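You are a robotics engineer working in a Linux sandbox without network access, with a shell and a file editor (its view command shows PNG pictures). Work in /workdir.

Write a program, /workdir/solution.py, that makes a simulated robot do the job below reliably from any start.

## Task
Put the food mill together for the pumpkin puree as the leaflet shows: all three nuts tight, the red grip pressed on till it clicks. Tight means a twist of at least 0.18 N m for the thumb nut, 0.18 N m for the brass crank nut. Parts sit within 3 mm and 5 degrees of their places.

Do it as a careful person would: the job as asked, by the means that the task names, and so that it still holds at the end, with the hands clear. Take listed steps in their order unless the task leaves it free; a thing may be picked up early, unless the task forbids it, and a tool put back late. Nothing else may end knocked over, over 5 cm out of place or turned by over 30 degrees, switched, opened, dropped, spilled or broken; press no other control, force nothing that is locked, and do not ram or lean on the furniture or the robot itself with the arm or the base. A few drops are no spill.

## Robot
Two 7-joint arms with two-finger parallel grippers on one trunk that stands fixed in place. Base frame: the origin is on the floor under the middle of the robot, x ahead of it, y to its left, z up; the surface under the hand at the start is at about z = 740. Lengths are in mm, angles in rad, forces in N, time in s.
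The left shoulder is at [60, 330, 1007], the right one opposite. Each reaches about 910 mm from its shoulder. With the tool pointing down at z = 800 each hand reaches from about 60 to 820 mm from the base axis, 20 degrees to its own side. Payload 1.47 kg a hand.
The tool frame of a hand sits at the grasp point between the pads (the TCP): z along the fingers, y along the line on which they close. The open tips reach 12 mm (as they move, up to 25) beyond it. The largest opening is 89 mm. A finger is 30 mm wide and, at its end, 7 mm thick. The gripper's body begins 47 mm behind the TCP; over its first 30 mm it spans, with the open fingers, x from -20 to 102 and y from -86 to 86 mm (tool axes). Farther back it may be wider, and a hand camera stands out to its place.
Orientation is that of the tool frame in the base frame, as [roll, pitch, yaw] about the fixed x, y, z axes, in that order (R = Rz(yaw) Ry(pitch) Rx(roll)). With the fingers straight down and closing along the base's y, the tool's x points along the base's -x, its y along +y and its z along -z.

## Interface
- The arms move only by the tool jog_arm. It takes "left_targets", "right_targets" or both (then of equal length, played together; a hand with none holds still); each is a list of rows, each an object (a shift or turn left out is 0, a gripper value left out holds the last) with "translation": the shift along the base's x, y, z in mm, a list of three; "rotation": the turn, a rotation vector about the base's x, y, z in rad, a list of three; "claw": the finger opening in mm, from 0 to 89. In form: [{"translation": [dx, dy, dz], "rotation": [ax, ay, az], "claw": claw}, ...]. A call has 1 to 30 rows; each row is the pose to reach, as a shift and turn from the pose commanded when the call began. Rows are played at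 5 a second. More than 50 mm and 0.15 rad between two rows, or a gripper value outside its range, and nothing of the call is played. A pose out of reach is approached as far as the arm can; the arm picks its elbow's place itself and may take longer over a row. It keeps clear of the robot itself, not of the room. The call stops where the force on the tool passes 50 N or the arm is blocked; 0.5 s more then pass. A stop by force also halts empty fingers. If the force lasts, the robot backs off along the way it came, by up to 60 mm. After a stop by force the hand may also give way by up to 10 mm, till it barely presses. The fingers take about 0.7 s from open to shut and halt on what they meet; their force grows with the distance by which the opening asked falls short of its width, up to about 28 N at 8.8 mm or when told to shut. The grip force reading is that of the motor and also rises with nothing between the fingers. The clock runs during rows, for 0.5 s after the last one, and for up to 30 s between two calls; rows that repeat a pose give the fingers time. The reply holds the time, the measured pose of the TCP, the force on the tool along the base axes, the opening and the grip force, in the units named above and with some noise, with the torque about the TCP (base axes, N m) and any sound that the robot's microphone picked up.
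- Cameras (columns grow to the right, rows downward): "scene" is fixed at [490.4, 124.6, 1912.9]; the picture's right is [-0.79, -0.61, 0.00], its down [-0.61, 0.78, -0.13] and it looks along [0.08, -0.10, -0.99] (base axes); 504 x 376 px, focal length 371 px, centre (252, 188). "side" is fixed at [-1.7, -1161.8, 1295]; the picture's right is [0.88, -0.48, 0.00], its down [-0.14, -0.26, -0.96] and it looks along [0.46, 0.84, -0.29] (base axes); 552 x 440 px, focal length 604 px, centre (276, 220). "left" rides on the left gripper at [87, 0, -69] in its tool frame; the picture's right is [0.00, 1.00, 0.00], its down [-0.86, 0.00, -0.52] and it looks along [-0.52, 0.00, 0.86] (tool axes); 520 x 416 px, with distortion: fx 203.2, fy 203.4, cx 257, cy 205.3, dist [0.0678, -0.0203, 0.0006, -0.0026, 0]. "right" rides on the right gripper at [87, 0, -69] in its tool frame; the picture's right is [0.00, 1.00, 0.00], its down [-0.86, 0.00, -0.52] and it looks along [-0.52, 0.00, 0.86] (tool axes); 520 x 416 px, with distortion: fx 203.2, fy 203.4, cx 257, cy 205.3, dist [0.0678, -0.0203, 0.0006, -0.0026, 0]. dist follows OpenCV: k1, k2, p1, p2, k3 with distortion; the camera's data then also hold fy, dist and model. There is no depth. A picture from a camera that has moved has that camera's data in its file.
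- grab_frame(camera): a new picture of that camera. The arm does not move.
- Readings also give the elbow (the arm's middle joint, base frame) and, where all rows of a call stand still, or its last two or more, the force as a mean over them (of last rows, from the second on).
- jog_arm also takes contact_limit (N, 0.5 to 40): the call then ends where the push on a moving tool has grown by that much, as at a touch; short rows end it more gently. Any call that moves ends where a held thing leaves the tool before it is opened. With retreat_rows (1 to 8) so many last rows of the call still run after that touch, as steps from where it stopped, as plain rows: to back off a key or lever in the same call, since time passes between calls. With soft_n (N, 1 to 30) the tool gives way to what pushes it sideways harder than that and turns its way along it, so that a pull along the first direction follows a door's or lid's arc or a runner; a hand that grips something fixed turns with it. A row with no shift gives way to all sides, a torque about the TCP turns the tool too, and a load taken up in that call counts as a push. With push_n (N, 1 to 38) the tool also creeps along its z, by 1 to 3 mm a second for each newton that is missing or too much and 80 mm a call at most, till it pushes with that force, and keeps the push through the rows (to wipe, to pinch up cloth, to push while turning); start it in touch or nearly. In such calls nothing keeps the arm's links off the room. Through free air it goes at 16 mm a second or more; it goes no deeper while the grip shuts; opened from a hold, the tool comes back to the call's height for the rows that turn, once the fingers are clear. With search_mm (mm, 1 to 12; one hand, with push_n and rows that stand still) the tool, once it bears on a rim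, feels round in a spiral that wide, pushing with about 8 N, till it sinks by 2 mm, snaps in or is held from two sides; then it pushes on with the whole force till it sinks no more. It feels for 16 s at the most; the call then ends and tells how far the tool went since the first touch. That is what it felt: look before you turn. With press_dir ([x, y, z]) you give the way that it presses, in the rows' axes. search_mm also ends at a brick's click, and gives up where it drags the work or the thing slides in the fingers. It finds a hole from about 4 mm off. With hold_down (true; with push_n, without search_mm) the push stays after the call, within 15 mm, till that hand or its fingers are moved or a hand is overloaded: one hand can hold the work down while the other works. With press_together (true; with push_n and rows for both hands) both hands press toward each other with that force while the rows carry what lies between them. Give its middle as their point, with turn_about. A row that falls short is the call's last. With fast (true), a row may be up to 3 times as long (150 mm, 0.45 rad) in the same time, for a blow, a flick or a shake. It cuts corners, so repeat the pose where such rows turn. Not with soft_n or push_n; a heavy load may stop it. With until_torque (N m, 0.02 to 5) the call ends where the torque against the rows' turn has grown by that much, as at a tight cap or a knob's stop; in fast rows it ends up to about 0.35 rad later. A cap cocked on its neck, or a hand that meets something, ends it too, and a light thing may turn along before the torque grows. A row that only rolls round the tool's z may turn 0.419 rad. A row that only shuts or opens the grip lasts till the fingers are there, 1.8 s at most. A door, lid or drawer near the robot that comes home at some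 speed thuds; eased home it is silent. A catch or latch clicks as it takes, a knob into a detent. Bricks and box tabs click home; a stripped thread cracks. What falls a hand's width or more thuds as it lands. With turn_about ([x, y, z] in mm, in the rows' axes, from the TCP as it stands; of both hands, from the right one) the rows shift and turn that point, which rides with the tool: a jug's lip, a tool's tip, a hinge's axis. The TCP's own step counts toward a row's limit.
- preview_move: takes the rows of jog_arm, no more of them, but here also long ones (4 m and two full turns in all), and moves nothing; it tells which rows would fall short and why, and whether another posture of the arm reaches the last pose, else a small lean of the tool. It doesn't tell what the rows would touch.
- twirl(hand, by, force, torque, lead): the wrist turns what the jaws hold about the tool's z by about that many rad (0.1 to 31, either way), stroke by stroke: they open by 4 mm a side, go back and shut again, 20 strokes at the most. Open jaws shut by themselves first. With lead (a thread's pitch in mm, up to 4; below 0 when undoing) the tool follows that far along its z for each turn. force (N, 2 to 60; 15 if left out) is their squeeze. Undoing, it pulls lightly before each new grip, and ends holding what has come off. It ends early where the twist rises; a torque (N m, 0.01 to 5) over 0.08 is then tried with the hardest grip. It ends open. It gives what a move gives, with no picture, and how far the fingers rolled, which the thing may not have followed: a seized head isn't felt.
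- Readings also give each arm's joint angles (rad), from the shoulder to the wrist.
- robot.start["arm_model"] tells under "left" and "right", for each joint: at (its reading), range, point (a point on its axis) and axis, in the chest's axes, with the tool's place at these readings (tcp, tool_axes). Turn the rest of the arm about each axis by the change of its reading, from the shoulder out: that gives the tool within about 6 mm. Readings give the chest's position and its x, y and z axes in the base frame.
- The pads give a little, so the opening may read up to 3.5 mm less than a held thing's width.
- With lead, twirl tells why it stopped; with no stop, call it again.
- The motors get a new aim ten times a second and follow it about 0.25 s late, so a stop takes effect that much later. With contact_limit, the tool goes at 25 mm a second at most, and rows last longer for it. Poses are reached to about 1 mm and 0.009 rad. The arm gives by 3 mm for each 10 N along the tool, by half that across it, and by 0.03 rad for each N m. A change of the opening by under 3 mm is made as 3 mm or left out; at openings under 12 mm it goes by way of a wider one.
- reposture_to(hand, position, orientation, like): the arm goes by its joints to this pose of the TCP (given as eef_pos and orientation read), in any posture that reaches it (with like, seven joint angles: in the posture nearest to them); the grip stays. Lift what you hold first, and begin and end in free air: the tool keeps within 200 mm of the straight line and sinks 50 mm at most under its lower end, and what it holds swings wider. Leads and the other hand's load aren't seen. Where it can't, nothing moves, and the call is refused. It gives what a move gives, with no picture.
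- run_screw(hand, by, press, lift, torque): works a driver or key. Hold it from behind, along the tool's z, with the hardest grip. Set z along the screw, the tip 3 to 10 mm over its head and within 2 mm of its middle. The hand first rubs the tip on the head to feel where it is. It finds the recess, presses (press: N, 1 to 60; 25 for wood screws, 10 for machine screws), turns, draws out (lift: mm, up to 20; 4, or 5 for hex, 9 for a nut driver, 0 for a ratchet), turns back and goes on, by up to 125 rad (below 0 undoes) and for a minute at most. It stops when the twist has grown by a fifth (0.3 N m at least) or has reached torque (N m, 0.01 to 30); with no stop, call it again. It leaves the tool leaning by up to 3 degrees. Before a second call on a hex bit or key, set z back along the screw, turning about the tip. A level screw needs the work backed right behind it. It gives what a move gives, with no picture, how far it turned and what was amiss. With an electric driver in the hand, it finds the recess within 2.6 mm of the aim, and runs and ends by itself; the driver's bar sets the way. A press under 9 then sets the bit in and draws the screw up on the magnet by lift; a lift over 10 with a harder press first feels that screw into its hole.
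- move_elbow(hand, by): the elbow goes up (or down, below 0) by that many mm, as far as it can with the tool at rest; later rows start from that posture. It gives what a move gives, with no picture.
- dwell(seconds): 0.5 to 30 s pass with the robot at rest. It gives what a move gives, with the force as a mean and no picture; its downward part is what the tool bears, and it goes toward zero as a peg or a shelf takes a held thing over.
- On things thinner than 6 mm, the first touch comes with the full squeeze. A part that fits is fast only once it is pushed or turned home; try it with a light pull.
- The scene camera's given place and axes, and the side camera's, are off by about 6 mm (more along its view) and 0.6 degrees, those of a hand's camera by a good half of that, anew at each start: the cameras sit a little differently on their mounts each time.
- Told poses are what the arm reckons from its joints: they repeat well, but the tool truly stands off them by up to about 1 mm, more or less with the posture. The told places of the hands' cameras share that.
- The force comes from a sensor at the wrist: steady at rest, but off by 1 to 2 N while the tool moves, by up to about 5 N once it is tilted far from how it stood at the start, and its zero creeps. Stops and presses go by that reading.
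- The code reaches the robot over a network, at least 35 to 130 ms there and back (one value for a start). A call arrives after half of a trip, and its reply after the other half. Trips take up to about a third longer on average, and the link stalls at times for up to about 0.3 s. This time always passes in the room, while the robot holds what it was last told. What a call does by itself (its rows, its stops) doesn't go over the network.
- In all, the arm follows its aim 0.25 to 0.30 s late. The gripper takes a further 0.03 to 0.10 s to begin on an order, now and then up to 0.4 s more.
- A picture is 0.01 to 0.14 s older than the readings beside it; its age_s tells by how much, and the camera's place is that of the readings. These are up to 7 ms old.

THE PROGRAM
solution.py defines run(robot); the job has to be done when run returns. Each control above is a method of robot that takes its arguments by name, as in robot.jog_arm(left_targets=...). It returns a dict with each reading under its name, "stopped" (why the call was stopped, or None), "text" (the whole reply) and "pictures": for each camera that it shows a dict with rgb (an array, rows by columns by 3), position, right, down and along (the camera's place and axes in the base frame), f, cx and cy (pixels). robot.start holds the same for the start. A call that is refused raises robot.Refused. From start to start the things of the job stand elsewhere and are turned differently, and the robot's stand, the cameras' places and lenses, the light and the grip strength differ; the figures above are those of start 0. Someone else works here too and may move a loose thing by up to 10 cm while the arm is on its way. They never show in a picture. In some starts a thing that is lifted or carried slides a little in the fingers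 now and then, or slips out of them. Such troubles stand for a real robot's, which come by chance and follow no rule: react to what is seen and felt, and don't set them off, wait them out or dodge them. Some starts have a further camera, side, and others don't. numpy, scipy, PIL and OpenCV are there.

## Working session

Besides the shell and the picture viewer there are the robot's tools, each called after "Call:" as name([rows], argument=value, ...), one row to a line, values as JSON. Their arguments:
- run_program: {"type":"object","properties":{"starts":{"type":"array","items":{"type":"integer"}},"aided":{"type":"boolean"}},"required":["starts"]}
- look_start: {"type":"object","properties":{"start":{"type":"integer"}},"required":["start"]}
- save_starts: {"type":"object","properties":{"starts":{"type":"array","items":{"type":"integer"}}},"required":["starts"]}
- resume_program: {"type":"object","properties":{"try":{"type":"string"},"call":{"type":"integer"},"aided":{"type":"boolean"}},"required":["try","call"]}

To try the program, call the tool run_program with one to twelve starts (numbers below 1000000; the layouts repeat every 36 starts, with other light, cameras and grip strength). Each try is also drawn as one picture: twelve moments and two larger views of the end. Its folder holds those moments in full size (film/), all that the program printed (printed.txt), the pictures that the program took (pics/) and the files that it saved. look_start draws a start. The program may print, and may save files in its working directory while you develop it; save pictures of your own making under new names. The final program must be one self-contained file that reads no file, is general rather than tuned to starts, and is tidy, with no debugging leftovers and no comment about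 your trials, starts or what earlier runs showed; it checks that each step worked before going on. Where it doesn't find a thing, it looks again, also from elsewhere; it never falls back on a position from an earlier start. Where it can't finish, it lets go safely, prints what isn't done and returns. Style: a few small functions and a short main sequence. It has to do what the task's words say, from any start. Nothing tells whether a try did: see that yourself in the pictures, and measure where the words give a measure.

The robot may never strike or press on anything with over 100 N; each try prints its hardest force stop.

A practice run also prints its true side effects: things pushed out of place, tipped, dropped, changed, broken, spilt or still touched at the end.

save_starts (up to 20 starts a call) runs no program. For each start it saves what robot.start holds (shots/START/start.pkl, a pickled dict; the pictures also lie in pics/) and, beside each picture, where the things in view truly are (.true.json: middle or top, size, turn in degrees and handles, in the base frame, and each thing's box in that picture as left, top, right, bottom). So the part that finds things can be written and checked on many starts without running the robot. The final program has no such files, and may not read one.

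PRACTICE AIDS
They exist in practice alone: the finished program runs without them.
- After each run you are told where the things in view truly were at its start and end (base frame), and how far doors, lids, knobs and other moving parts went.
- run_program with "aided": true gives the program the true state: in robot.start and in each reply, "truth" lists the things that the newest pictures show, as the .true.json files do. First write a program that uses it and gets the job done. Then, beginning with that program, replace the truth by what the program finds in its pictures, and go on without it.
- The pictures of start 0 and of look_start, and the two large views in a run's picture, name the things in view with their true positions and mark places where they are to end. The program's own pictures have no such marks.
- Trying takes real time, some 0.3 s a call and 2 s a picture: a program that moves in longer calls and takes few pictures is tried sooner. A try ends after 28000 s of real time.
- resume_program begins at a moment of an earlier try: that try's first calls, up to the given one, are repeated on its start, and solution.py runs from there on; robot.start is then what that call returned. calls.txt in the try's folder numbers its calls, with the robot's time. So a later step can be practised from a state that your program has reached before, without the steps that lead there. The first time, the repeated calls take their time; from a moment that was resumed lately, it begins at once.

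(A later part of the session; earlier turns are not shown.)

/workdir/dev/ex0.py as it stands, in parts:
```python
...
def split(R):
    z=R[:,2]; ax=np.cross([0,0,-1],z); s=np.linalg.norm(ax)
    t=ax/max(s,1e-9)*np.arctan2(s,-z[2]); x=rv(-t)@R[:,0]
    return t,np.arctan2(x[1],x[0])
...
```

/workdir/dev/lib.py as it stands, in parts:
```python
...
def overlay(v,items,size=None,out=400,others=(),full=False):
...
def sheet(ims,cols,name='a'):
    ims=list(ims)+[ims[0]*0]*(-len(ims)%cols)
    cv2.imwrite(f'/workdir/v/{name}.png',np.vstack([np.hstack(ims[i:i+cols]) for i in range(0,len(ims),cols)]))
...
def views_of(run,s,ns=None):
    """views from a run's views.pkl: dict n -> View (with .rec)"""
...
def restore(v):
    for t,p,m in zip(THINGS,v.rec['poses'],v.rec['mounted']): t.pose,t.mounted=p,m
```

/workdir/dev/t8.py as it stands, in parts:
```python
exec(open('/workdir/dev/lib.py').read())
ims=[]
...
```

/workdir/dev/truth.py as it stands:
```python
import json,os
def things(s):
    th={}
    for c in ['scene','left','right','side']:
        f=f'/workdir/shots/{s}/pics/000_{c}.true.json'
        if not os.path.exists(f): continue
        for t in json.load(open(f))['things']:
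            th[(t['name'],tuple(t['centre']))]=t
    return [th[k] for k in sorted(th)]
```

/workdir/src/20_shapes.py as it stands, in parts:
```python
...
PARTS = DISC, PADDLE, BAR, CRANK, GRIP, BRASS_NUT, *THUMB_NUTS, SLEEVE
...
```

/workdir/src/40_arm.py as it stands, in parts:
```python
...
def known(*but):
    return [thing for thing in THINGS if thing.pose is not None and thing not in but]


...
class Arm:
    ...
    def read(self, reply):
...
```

Call:
run_program(starts=[40,46,76,82,112,118,66,68], aided=true)

```text
start 40: the program ran to its end; ended at 125 s after 66 calls; force stops 0; side effects: none; picture: runs/026_start40/film.png
truly, at the start (base frame, mm): food mill bowl middle [627.0, 15.0, 806.0], turned -90.0 degrees; sieve disc middle [438.0, 127.0, 750.0], turned -101.0 degrees; mill paddle middle [500.0, -263.0, 802.0], turned -16.0 degrees; bearing sleeve middle [611.0, -269.0, 771.0], turned 161.0 degrees; cross bar middle [585.0, 376.0, 758.0], turned 14.0 degrees; mill crank middle [654.0, 295.0, 756.0], turned 124.0 degrees; thumb nut middle [599.0, -211.0, 755.0], turned 3.0 degrees; thumb nut middle [877.0, -241.0, 747.0], turned 149.0 degrees; brass crank nut middle [599.0, -156.0, 752.0], turned -172.0 degrees; crank grip middle [709.0, 199.0, 753.0], turned -26.0 degrees; mill parts board middle [615.0, -234.0, 750.0], turned -89.0 degrees; clear panel cover middle [605.0, -395.0, 768.0], turned 0.0 degrees
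truly, at the end (base frame, mm): food mill bowl middle [627.0, 15.0, 806.0], turned -90.0 degrees; sieve disc middle [438.0, 127.0, 750.0], turned -101.0 degrees; mill paddle middle [500.0, -263.0, 802.0], turned -16.0 degrees; bearing sleeve middle [611.0, -269.0, 771.0], turned 161.0 degrees; cross bar middle [585.0, 376.0, 758.0], turned 14.0 degrees; mill crank middle [654.0, 295.0, 756.0], turned 124.0 degrees; thumb nut middle [599.0, -211.0, 755.0], turned 3.0 degrees; thumb nut middle [877.0, -241.0, 747.0], turned 149.0 degrees; brass crank nut middle [599.0, -156.0, 752.0], turned -172.0 degrees; crank grip middle [709.0, 199.0, 753.0], turned -26.0 degrees; clear panel cover middle [605.0, -395.0, 768.0], turned 0.0 degrees; ribbed rest middle [591.0, 352.0, 747.0], turned -76.0 degrees; mill parts board middle [615.0, -234.0, 750.0], turned -89.0 degrees
Not done: sieve disc, paddle, sleeve, cross bar, first thumb nut, second thumb nut, crank, brass nut, red grip (enough).

start 46: the program ran to its end; ended at 126 s after 67 calls; force stops 0; side effects: none; picture: runs/026_start46/film.png
truly, at the start (base frame, mm): food mill bowl middle [677.0, -35.0, 806.0], turned -90.0 degrees; sieve disc middle [641.0, 168.0, 750.0], turned -90.0 degrees; mill paddle middle [621.0, -267.0, 802.0], turned 87.0 degrees; bearing sleeve middle [489.0, 44.0, 763.0], turned 81.0 degrees; cross bar middle [678.0, 325.0, 758.0], turned -1.0 degrees; mill crank middle [631.0, 276.0, 767.0], turned -1.0 degrees; thumb nut middle [525.0, -62.0, 747.0], turned 124.0 degrees; thumb nut middle [550.0, -303.0, 755.0], turned 105.0 degrees; brass crank nut middle [786.0, -370.0, 752.0], turned 9.0 degrees; crank grip middle [647.0, 413.0, 753.0], turned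 -173.0 degrees
truly, at the end (base frame, mm): food mill bowl middle [677.0, -35.0, 806.0], turned -90.0 degrees; sieve disc middle [641.0, 168.0, 750.0], turned -90.0 degrees; mill paddle middle [621.0, -267.0, 802.0], turned 87.0 degrees; bearing sleeve middle [489.0, 44.0, 763.0], turned 81.0 degrees; cross bar middle [678.0, 325.0, 758.0], turned -1.0 degrees; mill crank middle [631.0, 276.0, 767.0], turned -1.0 degrees; thumb nut middle [525.0, -62.0, 747.0], turned 124.0 degrees; thumb nut middle [550.0, -303.0, 755.0], turned 105.0 degrees; brass crank nut middle [786.0, -370.0, 752.0], turned 9.0 degrees; crank grip middle [647.0, 413.0, 753.0], turned -173.0 degrees
Not done: sieve disc, paddle, sleeve, cross bar, first thumb nut, second thumb nut, crank, brass nut, red grip (enough).

start 76: the program ran to its end; ended at 124 s after 66 calls; force stops 0; side effects: none; picture: runs/026_start76/film.png
truly, at the start (base frame, mm): food mill bowl middle [627.0, 15.0, 806.0], turned -90.0 degrees; sieve disc middle [438.0, 127.0, 750.0], turned -101.0 degrees; mill paddle middle [500.0, -263.0, 802.0], turned -16.0 degrees; bearing sleeve middle [611.0, -269.0, 771.0], turned 161.0 degrees; cross bar middle [585.0, 376.0, 758.0], turned 14.0 degrees; mill crank middle [654.0, 295.0, 756.0], turned 124.0 degrees; thumb nut middle [599.0, -211.0, 755.0], turned 3.0 degrees; thumb nut middle [877.0, -241.0, 747.0], turned 149.0 degrees; brass crank nut middle [599.0, -156.0, 752.0], turned -172.0 degrees; crank grip middle [709.0, 199.0, 753.0], turned -26.0 degrees; mill parts board middle [615.0, -234.0, 750.0], turned -89.0 degrees; clear panel cover middle [605.0, -395.0, 768.0], turned 0.0 degrees
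truly, at the end (base frame, mm): food mill bowl middle [627.0, 15.0, 806.0], turned -90.0 degrees; sieve disc middle [438.0, 127.0, 750.0], turned -101.0 degrees; mill paddle middle [500.0, -263.0, 802.0], turned -16.0 degrees; bearing sleeve middle [611.0, -269.0, 771.0], turned 161.0 degrees; cross bar middle [585.0, 376.0, 758.0], turned 14.0 degrees; mill crank middle [654.0, 295.0, 756.0], turned 124.0 degrees; thumb nut middle [599.0, -211.0, 755.0], turned 3.0 degrees; thumb nut middle [877.0, -241.0, 747.0], turned 149.0 degrees; brass crank nut middle [599.0, -156.0, 752.0], turned -172.0 degrees; crank grip middle [709.0, 199.0, 753.0], turned -26.0 degrees; clear panel cover middle [605.0, -395.0, 768.0], turned 0.0 degrees; ribbed rest middle [591.0, 352.0, 747.0], turned -76.0 degrees; mill parts board middle [615.0, -234.0, 750.0], turned -89.0 degrees
Not done: sieve disc, paddle, sleeve, cross bar, first thumb nut, second thumb nut, crank, brass nut, red grip (enough).

start 82: the program ran to its end; ended at 127 s after 66 calls; force stops 0; side effects: none; picture: runs/026_start82/film.png
truly, at the start (base frame, mm): food mill bowl middle [677.0, -35.0, 806.0], turned -90.0 degrees; sieve disc middle [641.0, 168.0, 750.0], turned -90.0 degrees; mill paddle middle [621.0, -267.0, 802.0], turned 87.0 degrees; bearing sleeve middle [489.0, 44.0, 763.0], turned 81.0 degrees; cross bar middle [678.0, 325.0, 758.0], turned -1.0 degrees; mill crank middle [631.0, 276.0, 767.0], turned -1.0 degrees; thumb nut middle [525.0, -62.0, 747.0], turned 124.0 degrees; thumb nut middle [550.0, -303.0, 755.0], turned 105.0 degrees; brass crank nut middle [786.0, -370.0, 752.0], turned 9.0 degrees; crank grip middle [647.0, 413.0, 753.0], turned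 -173.0 degrees; mill parts board middle [674.0, -290.0, 750.0], turned -90.0 degrees; clear panel cover middle [655.0, -445.0, 768.0], turned 0.0 degrees
truly, at the end (base frame, mm): food mill bowl middle [677.0, -35.0, 806.0], turned -90.0 degrees; sieve disc middle [641.0, 168.0, 750.0], turned -90.0 degrees; mill paddle middle [621.0, -267.0, 802.0], turned 87.0 degrees; bearing sleeve middle [489.0, 44.0, 763.0], turned 81.0 degrees; cross bar middle [678.0, 325.0, 758.0], turned -1.0 degrees; mill crank middle [631.0, 276.0, 767.0], turned -1.0 degrees; thumb nut middle [525.0, -62.0, 747.0], turned 124.0 degrees; thumb nut middle [550.0, -303.0, 755.0], turned 105.0 degrees; brass crank nut middle [786.0, -370.0, 752.0], turned 9.0 degrees; crank grip middle [647.0, 413.0, 753.0], turned -173.0 degrees
Not done: sieve disc, paddle, sleeve, cross bar, first thumb nut, second thumb nut, crank, brass nut, red grip (enough).

start 112: the program ran to its end; ended at 125 s after 67 calls; force stops 0; side effects: none; picture: runs/026_start112/film.png
truly, at the start (base frame, mm): food mill bowl middle [627.0, 16.0, 806.0], turned -90.0 degrees; sieve disc middle [438.0, 127.0, 750.0], turned -101.0 degrees; mill paddle middle [501.0, -263.0, 802.0], turned -16.0 degrees; bearing sleeve middle [611.0, -269.0, 771.0], turned 161.0 degrees; cross bar middle [585.0, 376.0, 758.0], turned 14.0 degrees; mill crank middle [654.0, 296.0, 756.0], turned 124.0 degrees; thumb nut middle [599.0, -211.0, 755.0], turned 3.0 degrees; thumb nut middle [877.0, -240.0, 747.0], turned 149.0 degrees; brass crank nut middle [599.0, -156.0, 752.0], turned -172.0 degrees; crank grip middle [709.0, 200.0, 753.0], turned -26.0 degrees
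truly, at the end (base frame, mm): food mill bowl middle [627.0, 16.0, 806.0], turned -90.0 degrees; sieve disc middle [438.0, 127.0, 750.0], turned -101.0 degrees; mill paddle middle [501.0, -263.0, 802.0], turned -16.0 degrees; bearing sleeve middle [611.0, -269.0, 771.0], turned 161.0 degrees; cross bar middle [585.0, 376.0, 758.0], turned 14.0 degrees; mill crank middle [654.0, 296.0, 756.0], turned 124.0 degrees; thumb nut middle [599.0, -211.0, 755.0], turned 3.0 degrees; thumb nut middle [877.0, -240.0, 747.0], turned 149.0 degrees; brass crank nut middle [599.0, -156.0, 752.0], turned -172.0 degrees; crank grip middle [709.0, 200.0, 753.0], turned -26.0 degrees; clear panel cover middle [605.0, -395.0, 768.0], turned 0.0 degrees; ribbed rest middle [591.0, 352.0, 747.0], turned -76.0 degrees; mill parts board middle [615.0, -234.0, 750.0], turned -89.0 degrees
Not done: sieve disc, paddle, sleeve, cross bar, first thumb nut, second thumb nut, crank, brass nut, red grip (enough).

start 118: the program ran to its end; ended at 128 s after 67 calls; force stops 0; side effects: none; picture: runs/026_start118/film.png
truly, at the start (base frame, mm): food mill bowl middle [677.0, -34.0, 806.0], turned -90.0 degrees; sieve disc middle [641.0, 168.0, 750.0], turned -90.0 degrees; mill paddle middle [621.0, -267.0, 802.0], turned 87.0 degrees; bearing sleeve middle [489.0, 44.0, 763.0], turned 81.0 degrees; cross bar middle [678.0, 325.0, 758.0], turned -1.0 degrees; mill crank middle [631.0, 276.0, 767.0], turned -1.0 degrees; thumb nut middle [525.0, -62.0, 747.0], turned 124.0 degrees; thumb nut middle [550.0, -303.0, 755.0], turned 105.0 degrees; brass crank nut middle [787.0, -370.0, 752.0], turned 9.0 degrees; crank grip middle [646.0, 413.0, 753.0], turned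 -173.0 degrees
truly, at the end (base frame, mm): food mill bowl middle [677.0, -34.0, 806.0], turned -90.0 degrees; sieve disc middle [641.0, 168.0, 750.0], turned -90.0 degrees; mill paddle middle [621.0, -267.0, 802.0], turned 87.0 degrees; bearing sleeve middle [489.0, 44.0, 763.0], turned 81.0 degrees; cross bar middle [678.0, 325.0, 758.0], turned -1.0 degrees; mill crank middle [631.0, 276.0, 767.0], turned -1.0 degrees; thumb nut middle [525.0, -62.0, 747.0], turned 124.0 degrees; thumb nut middle [550.0, -303.0, 755.0], turned 105.0 degrees; brass crank nut middle [787.0, -370.0, 752.0], turned 9.0 degrees; crank grip middle [646.0, 413.0, 753.0], turned -173.0 degrees
Not done: sieve disc, paddle, sleeve, cross bar, first thumb nut, second thumb nut, crank, brass nut, red grip (enough).

start 66: the program ran to its end; ended at 139 s after 75 calls; force stops 0; side effects: none; picture: runs/026_start66/film.png
truly, at the start (base frame, mm): food mill bowl middle [677.0, -35.0, 806.0], turned -90.0 degrees; sieve disc middle [502.0, 60.0, 750.0], turned -106.0 degrees; mill paddle middle [534.0, -275.0, 802.0], turned 114.0 degrees; bearing sleeve middle [874.0, -324.0, 763.0], turned 71.0 degrees; cross bar middle [634.0, 337.0, 758.0], turned 8.0 degrees; mill crank middle [755.0, 250.0, 752.0], turned 40.0 degrees; thumb nut middle [490.0, -62.0, 747.0], turned -78.0 degrees; thumb nut middle [716.0, -222.0, 752.0], turned 4.0 degrees; brass crank nut middle [737.0, -286.0, 755.0], turned 16.0 degrees; crank grip middle [666.0, 438.0, 753.0], turned -121.0 degrees; ribbed rest middle [637.0, 312.0, 747.0], turned -82.0 degrees; mill parts board middle [628.0, -286.0, 750.0], turned -96.0 degrees
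truly, at the end (base frame, mm): food mill bowl middle [677.0, -35.0, 806.0], turned -90.0 degrees; sieve disc middle [502.0, 60.0, 750.0], turned -106.0 degrees; mill paddle middle [534.0, -275.0, 802.0], turned 114.0 degrees; bearing sleeve middle [874.0, -324.0, 763.0], turned 71.0 degrees; cross bar middle [634.0, 337.0, 758.0], turned 8.0 degrees; mill crank middle [755.0, 250.0, 752.0], turned 40.0 degrees; thumb nut middle [490.0, -62.0, 747.0], turned -78.0 degrees; thumb nut middle [716.0, -222.0, 752.0], turned 4.0 degrees; brass crank nut middle [737.0, -286.0, 755.0], turned 16.0 degrees; crank grip middle [666.0, 438.0, 753.0], turned -121.0 degrees; mill parts board middle [628.0, -286.0, 750.0], turned -96.0 degrees
Not done: sieve disc, paddle, sleeve, cross bar, first thumb nut, second thumb nut, crank, brass nut, red grip (enough).

start 68: the program ran to its end; ended at 132 s after 75 calls; force stops 0; side effects: none; picture: runs/026_start68/film.png
truly, at the start (base frame, mm): food mill bowl middle [627.0, -35.0, 806.0], turned -90.0 degrees; sieve disc middle [456.0, 98.0, 750.0], turned -90.0 degrees; mill paddle middle [389.0, -296.0, 794.0], turned 175.0 degrees; bearing sleeve middle [414.0, -50.0, 763.0], turned 68.0 degrees; cross bar middle [664.0, 364.0, 758.0], turned -38.0 degrees; mill crank middle [673.0, 251.0, 757.0], turned 2.0 degrees; thumb nut middle [434.0, -372.0, 752.0], turned -170.0 degrees; thumb nut middle [825.0, -325.0, 747.0], turned -90.0 degrees; brass crank nut middle [669.0, -269.0, 749.0], turned -31.0 degrees; crank grip middle [652.0, 151.0, 753.0], turned 82.0 degrees
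truly, at the end (base frame, mm): food mill bowl middle [627.0, -35.0, 806.0], turned -90.0 degrees; sieve disc middle [456.0, 98.0, 750.0], turned -90.0 degrees; mill paddle middle [389.0, -296.0, 794.0], turned 175.0 degrees; bearing sleeve middle [414.0, -50.0, 763.0], turned 68.0 degrees; cross bar middle [664.0, 364.0, 758.0], turned -38.0 degrees; mill crank middle [673.0, 251.0, 757.0], turned 2.0 degrees; thumb nut middle [434.0, -372.0, 752.0], turned -170.0 degrees; thumb nut middle [825.0, -325.0, 747.0], turned -90.0 degrees; brass crank nut middle [669.0, -269.0, 749.0], turned -31.0 degrees; crank grip middle [652.0, 151.0, 753.0], turned 82.0 degrees; mill parts board middle [535.0, -282.0, 750.0], turned -81.0 degrees; clear panel cover middle [605.0, -445.0, 768.0], turned 0.0 degrees
Not done: sieve disc, paddle, sleeve, cross bar, first thumb nut, second thumb nut, crank, brass nut, red grip (enough).
```

```bash
cd /workdir; export OMP_NUM_THREADS=1; cat > dev/t9.py <<'EOF'
exec(open('/workdir/dev/lib.py').read())
import re
ims=[]
for f in sorted(glob.glob('/workdir/runs/026_start*/log.txt')):
    s=int(f.split('start')[1].split('/')[0]); L=open(f).read().split('\n')
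    for i,l in enumerate(L):
        m=re.search('settle (.*nut)',l)
        if m and not l.endswith('t0)'):
            t=[t for t in PARTS if t.name==m.group(1)][0]; n=int(l.split()[0])
            fs=[x for x in L[:i] if '= find' in x][-2:]
            print(s,*[re.sub(r' +',' ',x.split('= find')[1].split(' [')[0][:11]+' '+re.search(r' t[\d.]+ ERR [^(]*',x).group(0)) for x in fs],'>',re.search(r' t[\d.]+ ERR.*',l).group(0))
            V=views_of('026',s,range(n-3,n+2)); restore(V[n+1]); ks=[k for k in V if k<=n][-2:]
            ims+=[overlay(V[k],[(t,t.pose)],size=70,out=260,others=known(t)) for k in ks]
sheet(ims,6)
EOF
python3 dev/t9.py
```

```text
112  0.39 brass t86.9 ERR [ 0.9 -1. -0.6]   0.43 brass t87.5 ERR [ 0.8 -1. -1.2]  >  t90.0 ERR [ 0.9 -1.3  0.6] (y-172 t90)
118  0.47 brass t90.6 ERR [-1.1 0.7 -1.9]   0.46 brass t90.1 ERR [-0.5 0.7 -1.6]  >  t90.0 ERR [-0.5  0.7  0.6] (y9 t90)
40  0.38 brass t87.8 ERR [ 0. 0.8 -1.1]   0.41 brass t85.9 ERR [-0.1 1.3 -0.1]  >  t90.0 ERR [0.  0.9 0.6] (y-172 t90)
46  0.46 brass t90.4 ERR [ 0.1 0.7 -1.9]   0.45 brass t88.3 ERR [ 0.3 0.3 -1.4]  >  t90.0 ERR [0.3 0.4 0.5] (y9 t90)
66  0.62 secon t52.9 ERR [-0.1 -0.5 -3.1]   0.66 secon t53.5 ERR [-0.2 -0.3 -2.3]  >  t53.5 ERR [-0.2 -0.3 -0.4] (y4 t52)
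68  0.66 secon t42.9 ERR [ 0.3 0.1 -3. ]   0.68 secon t44.1 ERR [ 0.5 0.4 -3. ]  >  t44.1 ERR [ 0.5  0.4 -1.4] (y-170 t44)
68  0.63 brass t20.8 ERR [-0. -0.6 -1.8]   0.61 brass t20.4 ERR [ 0.1 -0. -1.1]  >  t20.4 ERR [ 0.1 -0.   0.1] (y-31 t15)
76  0.37 brass t75.5 ERR [-0.2 -1. 8. ]   0.43 brass t90.3 ERR [ 1. 0.1 -2.4]  >  t90.0 ERR [ 0.8 -0.   0.5] (y-172 t90)
82  0.43 brass t78.1 ERR [ 0.9 -1.1 -3.8]   0.39 brass t90.2 ERR [ 1. 1.3 -3.6]  >  t90.0 ERR [1.  1.3 0.5] (y9 t90)
```

View /workdir/v/a.png

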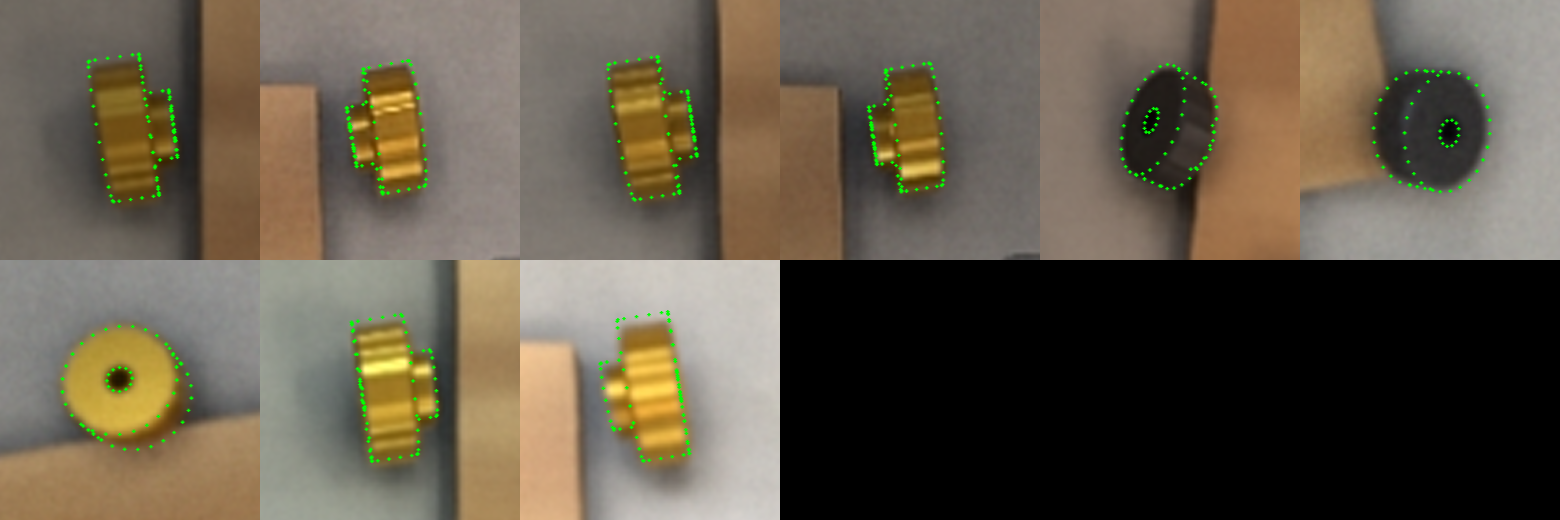

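```bash
cd /workdir; cat build.sh; wc -l src/*; cat src/90_debug.py
```

```text
#!/bin/bash
cd /workdir
join() { first=1; for f in "$@"; do [ $first = 1 ] || printf '\n\n'; first=0; sed -e :a -e '/^\n*$/{$d;N;ba' -e '}' $f; done; }
if [ "$1" = clean ]; then join src/[1-8]*.py > solution.py; else join src/[1-9]*.py > solution.py; fi
python3 -m py_compile solution.py && wc -l solution.py; python3 -m pyflakes solution.py 2>/dev/null
   86 src/10_geometry.py
  204 src/20_shapes.py
  192 src/30_vision.py
  158 src/35_search.py
  277 src/40_arm.py
  182 src/50_plan.py
  201 src/60_look.py
  288 src/70_steps.py
   54 src/80_run.py
  204 src/90_debug.py
 1846 total


# ================================================================ debug appendix
import pickle, time, traceback
np.set_printoptions(precision=1, suppress=True, linewidth=250)
_MAXFAIL, _MAXWALL = 5, 4500
_LOG, _VIEWS, _S = open('log.txt', 'w'), open('views.pkl', 'wb'), dict(n=0, t=0, truth={}, t0=time.time(), depth=0)
_NM = {'bowl': 'food mill bowl', 'sieve disc': 'sieve disc', 'paddle': 'mill paddle', 'cross bar': 'cross bar', 'crank': 'mill crank', 'red grip': 'crank grip',
       'brass nut': 'brass crank nut', 'first thumb nut': 'thumb nut', 'second thumb nut': 'thumb nut', 'sleeve': 'bearing sleeve', 'leaflet': 'leaflet'}
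_CEN = {'bowl': (-25.5, 11, 66), 'sieve disc': (0, 0, 10.5), 'paddle': (0, 16, 54), 'cross bar': (0, 0, 3), 'crank': (33, 0, 12.5), 'red grip': (0, 0, 21), 'sleeve': (0, 0, 23.5), 'leaflet': (96, 0, 133)}


def _log(*a):
    print('%4d t%.0f w%.0f' % (_S['n'], _S['t'], time.time() - _S['t0']), ' ' * _S['depth'], *a, file=_LOG, flush=True)


def _desc(t, pose=None):
    pose = t.pose if pose is None else pose
    if pose is None:
        return t.name + ' None'
    c = apply(pose, _CEN.get(t.name, (0, 0, 7.5)))
    s = '%s %s y%.1f t%.1f' % (t.name, c, np.degrees(twist(pose)), np.degrees(tilt(pose)))
    T = _S['truth'].get(_NM[t.name])
    if T:
        x = min(T, key=lambda x: norm(c - x['centre']))
        s += ' ERR %s (y%d t%d)' % (c - x['centre'], x['yaw'], x['tilt'])
    return s


class _Proxy:
    def __init__(self, robot):
        self.r, self.start, self.Refused = robot, robot.start, robot.Refused

    def __getattr__(self, name):
        def call(**kw):
            try:
                o = getattr(self.r, name)(**kw)
            except self.Refused as e:
                _log('REFUSED', name, str(e)[:300])
                raise
            _S['n'] += 1
            if time.time() - _S['t0'] > _MAXWALL:
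                raise RuntimeError('dev guard: time')
            _S['t'] = o.get('time', _S['t'])
            if o.get('truth') and name == 'grab_frame':
                for k in {t['name'] for t in o['truth']}:
                    _S['truth'][k] = [t for t in o['truth'] if t['name'] == k]
            if name != 'grab_frame':
                h = 'left' if 'left_targets' in kw or kw.get('hand') == 'left' else 'right'
                extra = [l[:200] for l in o['text'].split('\n') if l and not l.startswith(('left_', 'right_', 'chest', 'time', 'stops so', 'left joints', 'right joints', 'truth'))]
                _log('.', h[0], len(kw.get(h + '_targets', [])) or name[:3], {k: v for k, v in kw.items() if 'targets' not in k and k not in ('press_dir', 'position', 'orientation', 'like', 'hand')} or '', np.array(o[h + '_eef_pos']), np.degrees(o[h + '_orientation']),
                     'F', o[h + '_wrist_force'], 'T', o[h + '_torque'], 'g', o[h + '_finger_gap'], 'q', np.array(o[h + '_joint angles']), 'Ey', o[h + '_elbow'][1], extra or '')
            return o
        return call


_look = Arm.look


def _look2(arm):
    v = _look(arm)
    v.n = _S['n']
    p = dict(v.lens)
    p['rgb'] = cv2.imencode('.png', p['rgb'])[1]
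    pickle.dump(dict(n=v.n, picture=p, side=arm.side, pose=arm.pose, gap=arm.gap, error=arm.camera_error, truth=dict(_S['truth']), load=arm.load and THINGS.index(arm.load),
                     poses=[t.pose for t in THINGS], mounted=[t.mounted for t in THINGS]), _VIEWS)
    _VIEWS.flush()
    _log('look', arm.side)
    return v


Arm.look = _look2


def _trace(name, after=None, before=None):
    f = globals()[name]

    def g(*a, **kw):
        if before:
            _log('>', name, before(*a, **kw))
        _S['depth'] += 1
        try:
            r = f(*a, **kw)
        except Failed as e:
            _log('FAILED in', name, e)
            if e is not _S.get('last'):
                _S['last'], _S['fails'] = e, _S.get('fails', 0) + 1
            if _S['fails'] >= _MAXFAIL or 'blocked' in str(e):
                raise RuntimeError('dev guard')
            raise
        finally:
            _S['depth'] -= 1
        if after:
            _log('=', name, after(r, *a, **kw))
        return r
    globals()[name] = g


_match = match


def match(*a):
    _S['match'] = r = _match(*a)
    return r


def _plan(r, arms, part, *a):
    if len(r) < 2:
        return 'none'
    return '%.2f %s lean %.0f>%.0f yaw %.0f>%.0f goal %s' % (r[0], r[1].side, *[np.degrees(f(p @ r[2] @ DOWN)) for f in (tilt, twist) for p in (part.pose, r[3])], r[3][:3, 3])


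_trace('find', lambda r, t, *a, **k: '%.2f %s' % (r[0], _desc(t, r[1]) if r[1] is not None else t.name))
_trace('calibrate', lambda r, arm: '%s %s %s %s' % (r, arm.camera_error[:3, 3], np.degrees(rotation_vector(arm.camera_error)), _desc(BOWL)))
_trace('find_wall', lambda r, v: r)
_trace('settle', lambda r, t, v: _desc(t))
_bf = best_fit


def best_fit(*a):
    r = _bf(*a)
    _S['match'] = r[0], _S['match'][1]
    return r


_trace('refit_mill', lambda r, *a: '%s m%.2f/%d %s' % (r, *_S['match'], _desc(BOWL)))
_trace('refit_part', lambda r, t, *a: '%s m%.2f/%d %s' % (r, *_S['match'], _desc(t)))
_trace('refit_load', lambda r, arm, v: 'from %s moved %s %s %s' % (_S['held'][:3, 3], (arm.held - _S['held'])[:3, 3], np.degrees(rotation_vector(arm.held @ inv(_S['held']))), _desc(arm.load)))
_rl = refit_load


def refit_load(arm, view):
    _S['held'] = arm.held
    clear = view.clear.copy()
    _rl(arm, view)
    clear, view.clear = view.clear, clear
    _log('  load match %.2f/%d' % _match(arm.load, arm.load.pose, [view]))
    view.clear = clear


_trace('plan_carry', _plan)
_trace('pick', lambda r, arm, part, *a: 'm%.2f gap %.1f %s' % (_S['match'][0], arm.gap, _desc(part)), lambda arm, part, *a: part.name)
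_trace('insert', lambda r, *a: '', lambda *a: '')
_trace('set_down', None, lambda *a: '')
_trace('lower', lambda r, arm, h: '%s above %.1f' % (r, arm.pose[2, 3] - h[2, 3]))
_trace('pass_rim', lambda r, arm, h: '%s above %.1f' % (r, arm.pose[2, 3] - h[2, 3]), lambda arm, h: 'above %.1f' % (arm.pose[2, 3] - h[2, 3]))
_trace('sits', lambda r, t, v: '%s %s' % (r, t.name))
_trace('assemble', lambda r, arms, t, f: 'DONE ' + t.name, lambda arms, t, f: t.name)
_trace('screw', lambda r, arm, t, *a, **k: '%s %s' % (r, t.name), lambda arm, t, arc, *a, **k: '%s arc %d pitch %.0f' % (arm.side, len(arc), np.degrees(tilt(arc[0] @ DOWN))))
_trace('set_crank', lambda *a: 'SET', lambda *a: '')
_trace('carry')
_trace('gauge', lambda r, arm, t: _desc(arm.load, arm.pose @ arm.held))
_play, _strokes = Arm.play, strokes


def strokes(*a):
    _S['turned'] = a[3]
    try:
        return _strokes(*a)
    finally:
        _S['turned'] = None


def _play2(arm, *a, **k):
    before, shut = arm.pose, arm.gap < 30
    r = _play(arm, *a, **k)
    if _S.get('turned') is not None and shut and arm.gap < 30:
        _S['turned'] -= rotation_vector(arm.pose @ inv(before))[2]
        tq = arm.strain[5] + np.cross(arm.pose[:3, 3] - pivot(arm.pose), arm.strain[:3])[2] / 1000
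        if _S['turned'] > 36.5 or tq > 0.06 or arm.other.steadying and _S['turned'] % 6 < 0.85:
            arm.robot.grab_frame(camera=arm.side)
            T = _S['truth']
            if T:
                nut = min(T.get('thumb nut', []) + T.get('brass crank nut', []), key=lambda x: norm(x['centre'] - pivot(arm.pose)))
                _log('TQ %.2f tq %.2f gap %.1f z %.1f nut %d bowl %d %s paddle %d crank %d' % (_S['turned'], tq, arm.gap, pivot(arm.pose)[2], nut['yaw'], T['food mill bowl'][0]['yaw'], T['food mill bowl'][0]['centre'][:2], T['mill paddle'][0]['yaw'], T['mill crank'][0]['yaw']))
    return r


Arm.play = _play2
_trace('locate', None, lambda arms, t: t.name)
for _n in 'fasten_bar', 'fasten_crank', 'fasten_grip':
    _trace(_n, None, lambda *a: '')
STEPS = [(p, f and globals()[f.__name__]) for p, f in STEPS]
_RECHECK = False
if _RECHECK:
    STEPS.insert(6, STEPS[4])
_ONLY_LOCATE = True
if _ONLY_LOCATE:
    def assemble(arms, part, fasten):
        if HOLDS[part] is NUT_HOLD:
            locate(arms, part)
            arms[0].look()
        if part is GRIP:
            raise Failed('enough')
_run = run


def run(robot):
    try:
        _run(_Proxy(robot))
    except Exception:
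        _log(traceback.format_exc())
        print('CRASH', traceback.format_exc()[-300:])
    _log('END')
```

```bash
cd /workdir; cat src/10_geometry.py src/20_shapes.py
```

```text
"""Assembles the food mill with both arms, guided by the hand cameras and the wrist forces.

Lengths are in mm and angles in rad. A pose is a 4 x 4 matrix. A part's origin lies at its
bottom, with z along its bore; the bowl's x runs along its studs, away from its handle.
"""
import re
from contextlib import suppress
from dataclasses import dataclass
from functools import lru_cache
from itertools import product

import cv2
import numpy as np
from numpy import arctan2, cos, hypot, pi, radians, sin
from numpy.linalg import inv, norm
from scipy.optimize import least_squares
from scipy.spatial.transform import Rotation

TABLE = 740.0
UP = np.array([0.0, 0.0, 1.0])
DOWN = np.diag([1.0, -1.0, -1.0, 1.0])


class Failed(Exception):
    """A step could not be done."""


# ---------------------------------------------------------------- geometry

def shift(x=0.0, y=0.0, z=0.0):
    pose = np.eye(4)
    pose[:3, 3] = x, y, z
    return pose


def turn(x=0.0, y=0.0, z=0.0):
    pose = np.eye(4)
    pose[:3, :3] = cv2.Rodrigues(np.array([x, y, z], float))[0]
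    return pose


def about(point, motion):
    """The motion, or each of a stack, made about this point instead of the origin."""
    return shift(*point) @ motion @ shift(*-np.array(point))


def rotation_vector(pose):
    return Rotation.from_matrix(pose[:3, :3]).as_rotvec()


def apply(pose, points):
    """Moves points by a pose, or by each of a stack of poses."""
    origin = pose[:3, 3] if pose.ndim == 2 else pose[:, None, :3, 3]
    return np.asarray(points) @ pose[..., :3, :3].swapaxes(-1, -2) + origin


def unit(vectors):
    return vectors / (norm(vectors, axis=-1, keepdims=True) + 1e-9)


def heading(vector):
    return arctan2(vector[..., 1], vector[..., 0])


def wrap(angle):
    return (angle + pi) % (2 * pi) - pi


def around(count):
    return np.arange(count) * 2 * pi / count


def spread(low, high, step):
    return np.linspace(low, high, 2 + int(abs(high - low) / step))


def tilt(pose):
    return np.arccos(np.clip(pose[..., 2, 2], -1, 1))


def twist(pose):
    """The heading of its x once it is set upright by the shortest way."""
    x, z = pose[..., :3, 0], pose[..., :3, 2]
    return heading(x - z * x[..., 2:] / (1 + z[..., 2:] + 1e-9))


# ---------------------------------------------------------------- shapes

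def line(*corners):
    """Points along a polyline, each with its direction: rows of six numbers."""
    rows = []
    for a, b in zip(np.array(corners, float), np.array(corners[1:], float)):
        count = int(np.clip(norm(b - a) / 2.5, 1, 12 + norm(b - a) / 12))
        steps = (np.arange(count)[:, None] + 0.5) / count
        rows.append(np.hstack([a + steps * (b - a), np.tile(unit(b - a), (count, 1))]))
    return np.vstack(rows)


def moved(pose, edges):
    return np.hstack([apply(pose, edges[:, :3]), edges[:, 3:] @ pose[:3, :3].T])


class Round:
    """A body of revolution about z (or a hole of that form), with sharp edges at the given rims."""

    def __init__(self, z, r, at=np.eye(4), hole=False, rims=(0, -1)):
        self.z, self.r = np.array(z, float), np.broadcast_to(r, len(z))
        self.at, self.back, self.hole = at, inv(at), hole
        self.rims = np.zeros((0, 6))
        for z, r in zip(self.z[list(rims)], self.r[list(rims)]):
            a = around(int(12 * np.sqrt(r / 2.5)))
            self.rims = np.r_[self.rims, np.c_[r * cos(a), r * sin(a), z + 0 * a, -sin(a), cos(a), 0 * a]]

    def edges(self, eye):
        rows, eye = [self.rims], apply(self.back, eye)
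        for i in range(0 if self.hole else len(self.z) - 1):
            z, r = self.z[i:i + 2], self.r[i:i + 2]
            graze = (r[0] + (r[1] - r[0]) / (z[1] - z[0]) * (eye[2] - z[0])) / (hypot(*eye[:2]) + 1e-9)
            if abs(graze) < 1:
                sides = heading(eye) + np.arccos(graze) * np.array([-1, 1])
                rows += [line(*np.c_[r * cos(a), r * sin(a), z]) for a in sides]
        return moved(self.at, np.vstack(rows))

    def skin(self, step):
        rings = [(z, np.interp(z, self.z, self.r)) for z in spread(self.z[0], self.z[-1], step)]
        rings += [(self.z[-1], r) for r in np.arange(0, self.r[-1], step) if self.r[-1] < 70]
        return apply(self.at, [(r * cos(a), r * sin(a), z) for z, r in rings for a in spread(0, 2 * pi, step / (r + 2))])

    def contains(self, points, margin):
        x, y, z = apply(self.back, points).T
        return ((z > self.z[0] - margin) & (z < self.z[-1] + margin)
                & (x * x + y * y < (np.interp(z, self.z, self.r) + margin) ** 2))


class Block:
    """A box (or a hole of that form)."""

    def __init__(self, x, y, z, at=np.eye(4), hole=False):
        self.low, self.high = np.sort([x, y, z]).T
        self.at, self.back, self.hole = at, inv(at), hole
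        self.corners = apply(at, list(product(x, y, z)))
        self.rims = np.vstack([line(self.corners[i], self.corners[i + step])
                               for step in (1, 2, 4) for i in range(8) if not i & step])

    def edges(self, eye):
        return self.rims

    def skin(self, step):
        points = np.array(list(product(*(spread(*ends, step) for ends in zip(self.low, self.high)))))
        return apply(self.at, points[((points == self.low) | (points == self.high)).any(1)])

    def contains(self, points, margin):
        points = apply(self.back, points)
        x, y, z = np.moveaxis(np.maximum(self.low - points, points - self.high), -1, 0)
        return np.maximum(np.maximum(x, y), z) < margin


class Wire:
    """The edge of a thin sheet."""
    hole = False

    def __init__(self, *corners):
        self.rims = line(*corners)

    def edges(self, eye):
        return self.rims

    def skin(self, step):
        return self.rims[:, :3]

    def contains(self, points, margin):
        return np.zeros(len(points), bool)


def bore(z, r, x=0):
    return Round(z, r, shift(x), hole=True)


@dataclass(eq=False)
class Thing:
    name: str
    shape: list
    middle: tuple           # a point on its axis, about where its bulk is
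    paint: str = None       # a colour that tells it from the rest
    yaws: tuple = (0,)      # the turns about its z that are told apart in a search
    tips: tuple = (0,)      # how far from upright it may come to rest, in degrees
    pose: np.ndarray = None
    mounted: bool = False
    done: bool = False      # mounted, and fastened if it has to be
    riders = ()             # the mounted parts that move with it

    def __post_init__(self):
        self.points = np.vstack([piece.skin(4) for piece in self.shape if not piece.hole])
        self.radius = norm(self.points - self.middle, axis=1).max()
        self.box = Block(*np.c_[self.points.min(0), self.points.max(0)])

    @property
    def place(self):
        return apply(self.pose, self.middle)

    def hides(self, points, eye):
        """Which points it hides from eye, all in its own frame."""
        start = np.maximum(norm(points - self.middle, axis=1) - self.radius, 0)
        steps = start[:, None] + np.r_[0.8, 1.3, 2, 3, 4.5, np.arange(6, min(2 * self.radius, 240), 3)]
        rays = points[:, None] + unit(eye - points)[:, None] * steps[..., None]
        hit = self.box.contains(rays, 0)
        rays, inside = rays[hit], np.zeros(hit.sum(), bool)
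        for piece in self.shape:
            inside = inside & ~piece.contains(rays, 0.2) if piece.hole else inside | piece.contains(rays, -0.2)
        hit[hit] = inside
        return hit.any(1)

    def outline(self, pose, eye):
        """The edges that show from eye when it is at pose, in its own frame."""
        eye = apply(inv(pose), eye)
        edges = np.vstack([piece.edges(eye) for piece in self.shape])
        return edges[~self.hides(edges[:, :3], eye)]


class Carrier(Thing):
    """The bowl or the crank. Its riders hide some of its edges; the bar and the grip add their own."""

    @property
    def riders(self):
        return [part for part in (PARTS if self is BOWL else [GRIP]) if part.mounted]

    def outline(self, pose, eye):
        edges, fixed = super().outline(pose, eye), BAR if self is BOWL else GRIP
        if fixed.mounted:
            at = inv(self.pose) @ fixed.pose
            edges = np.vstack([edges, moved(at, fixed.outline(pose @ at, eye))])
        for part in self.riders:
            back = inv(part.pose) @ self.pose
            edges = edges[~part.hides(apply(back, edges[:, :3]), apply(back @ inv(pose), eye))]
        return edges


def nut(name, paint):
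    return Thing(name, [Round((0, 5), 6, rims=(0,)), Round((5, 15), 12.6), bore((0, 15), 2.8)],
                 (0, 0, 9), paint, tips=(0, 45, 90))


HANDLE = turn(z=radians(145)) @ shift(z=99) @ turn(y=pi / 2)
STUD, PIN, CLIMB = 106, 66, 7.2
BLADE = [(55 * cos(a), 55 * sin(a), 1.6 + CLIMB * a) for a in np.linspace(0, radians(206), 40)]
BOWL = Carrier('bowl', [
    Round((29, 109.2), (65, 95.8), rims=(1,)), bore((33, 109.2), (62, 91.5)),
    Round((28, 33), 52.5, hole=True, rims=(1,)),
    Round((92, 115), 3.5, HANDLE, rims=()), Round((115, 200), 10.5, HANDLE),
    *[Block((91 * s, 118.7 * s), (-15, 15), (110, 113)) for s in (-1, 1)],
    *[Round((113, 131.5), 2.5, shift(STUD * s), rims=(1,)) for s in (-1, 1)],
    *[Round((0, 9), 6, turn(z=a) @ shift(96), rims=(1,)) for a in around(3) - pi / 2],
    *[Round((0, 50), 3.5, turn(z=a) @ shift(97, 0, 7) @ turn(y=-0.5), rims=()) for a in around(3) - pi / 2],
], (0, 0, 80), yaws=around(72))
DISC = Thing('sieve disc', [Round((0, 3.3), 60.5, rims=()), Round((3.3, 21), 9, rims=()),
                            Wire(*[(55.2 * cos(a), 55.2 * sin(a), 3.4) for a in spread(0, 2 * pi, 0.08)])], (0, 0, 5), 'dotted')
PADDLE = Thing('paddle', [
    Round((0, 29.7), 13.3, rims=(1,)), Round((29.7, 87.5), 5.8), Block((-3.7, 3.7), (-3.7, 3.7), (87.5, 97.8)),
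    Round((97.8, 108), 3, rims=(1,)), Wire(BLADE[0] * np.array([0.25, 0.25, 1]), *BLADE, BLADE[-1] * np.array([0.25, 0.25, 1])),
], (0, 0, 25), yaws=around(12), tips=(0, 15))
SLEEVE = Thing('sleeve', [Round((0, 47), 11), bore((0, 47), 6.2)], (0, 0, 23.5), 'white', tips=(0, 90))
BAR = Thing('cross bar', [Block((-119, 119), (-14, 14), (0, 6)), bore((0, 6), 6.3),
                          bore((0, 6), 3.5, -STUD), bore((0, 6), 3.5, STUD)], (0, 0, 3), yaws=around(72) / 2)
CRANK = Carrier('crank', [Block((-12.5, 78.5), (-12, 12), (0, 10)), Round((10, 25), 4, shift(PIN)),
                          Block((-3.85, 3.85), (-3.85, 3.85), (0, 10), hole=True)], (33, 0, 5), 'black', around(48))
GRIP = Thing('red grip', [Round((0, 14, 33, 42), (8.8, 10.7, 13.8, 10.5)), bore((0, 20), 4)], (0, 0, 24), 'red', tips=(0, 82))
THUMB_NUTS = nut('first thumb nut', 'black'), nut('second thumb nut', 'black')
BRASS_NUT = nut('brass nut', 'brass')
LEAFLETS = [Thing('leaflet', [Block((0, 3), (-210, 210), (0, 306), turn(y=radians(30)))], (0, 0, 0),
                  yaws=radians(np.arange(-12, 13, 1.5))) for _ in range(2)]
PARTS = DISC, PADDLE, BAR, CRANK, GRIP, BRASS_NUT, *THUMB_NUTS, SLEEVE
THINGS = BOWL, *LEAFLETS, *PARTS


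def fingertip(gap):
    """How far the fingers reach beyond the tool's origin."""
    return 55 * cos(np.arcsin((gap - 18.4) / 110)) - 30.2


@lru_cache
def hand_shape(gap):
    """Boxes round the two fingers, then round their links, the body, the camera and the wrist."""
    tip, half = fingertip(gap), gap / 2
    return [*[Block((-15, 15), (s * half, s * (half + 8)), (tip - 25, tip)) for s in (-1, 1)],
            *[Block((-15, 15), (s * half, s * (half + 16)), (tip - 60, tip - 25)) for s in (-1, 1)],
            *[Block((-18, 18), (s * half, s * (half + 40)), (tip - 90, tip - 55)) for s in (-1, 1)],
            Block((-20, 20), (-55, 55), (-77, -47)), Block((20, 104), (-18, 18), (-140, -47)),
            Block((-40, 40), (-55, 55), (-150, -77)), Block((-60, 45), (-42, 42), (-290, -100))]
```

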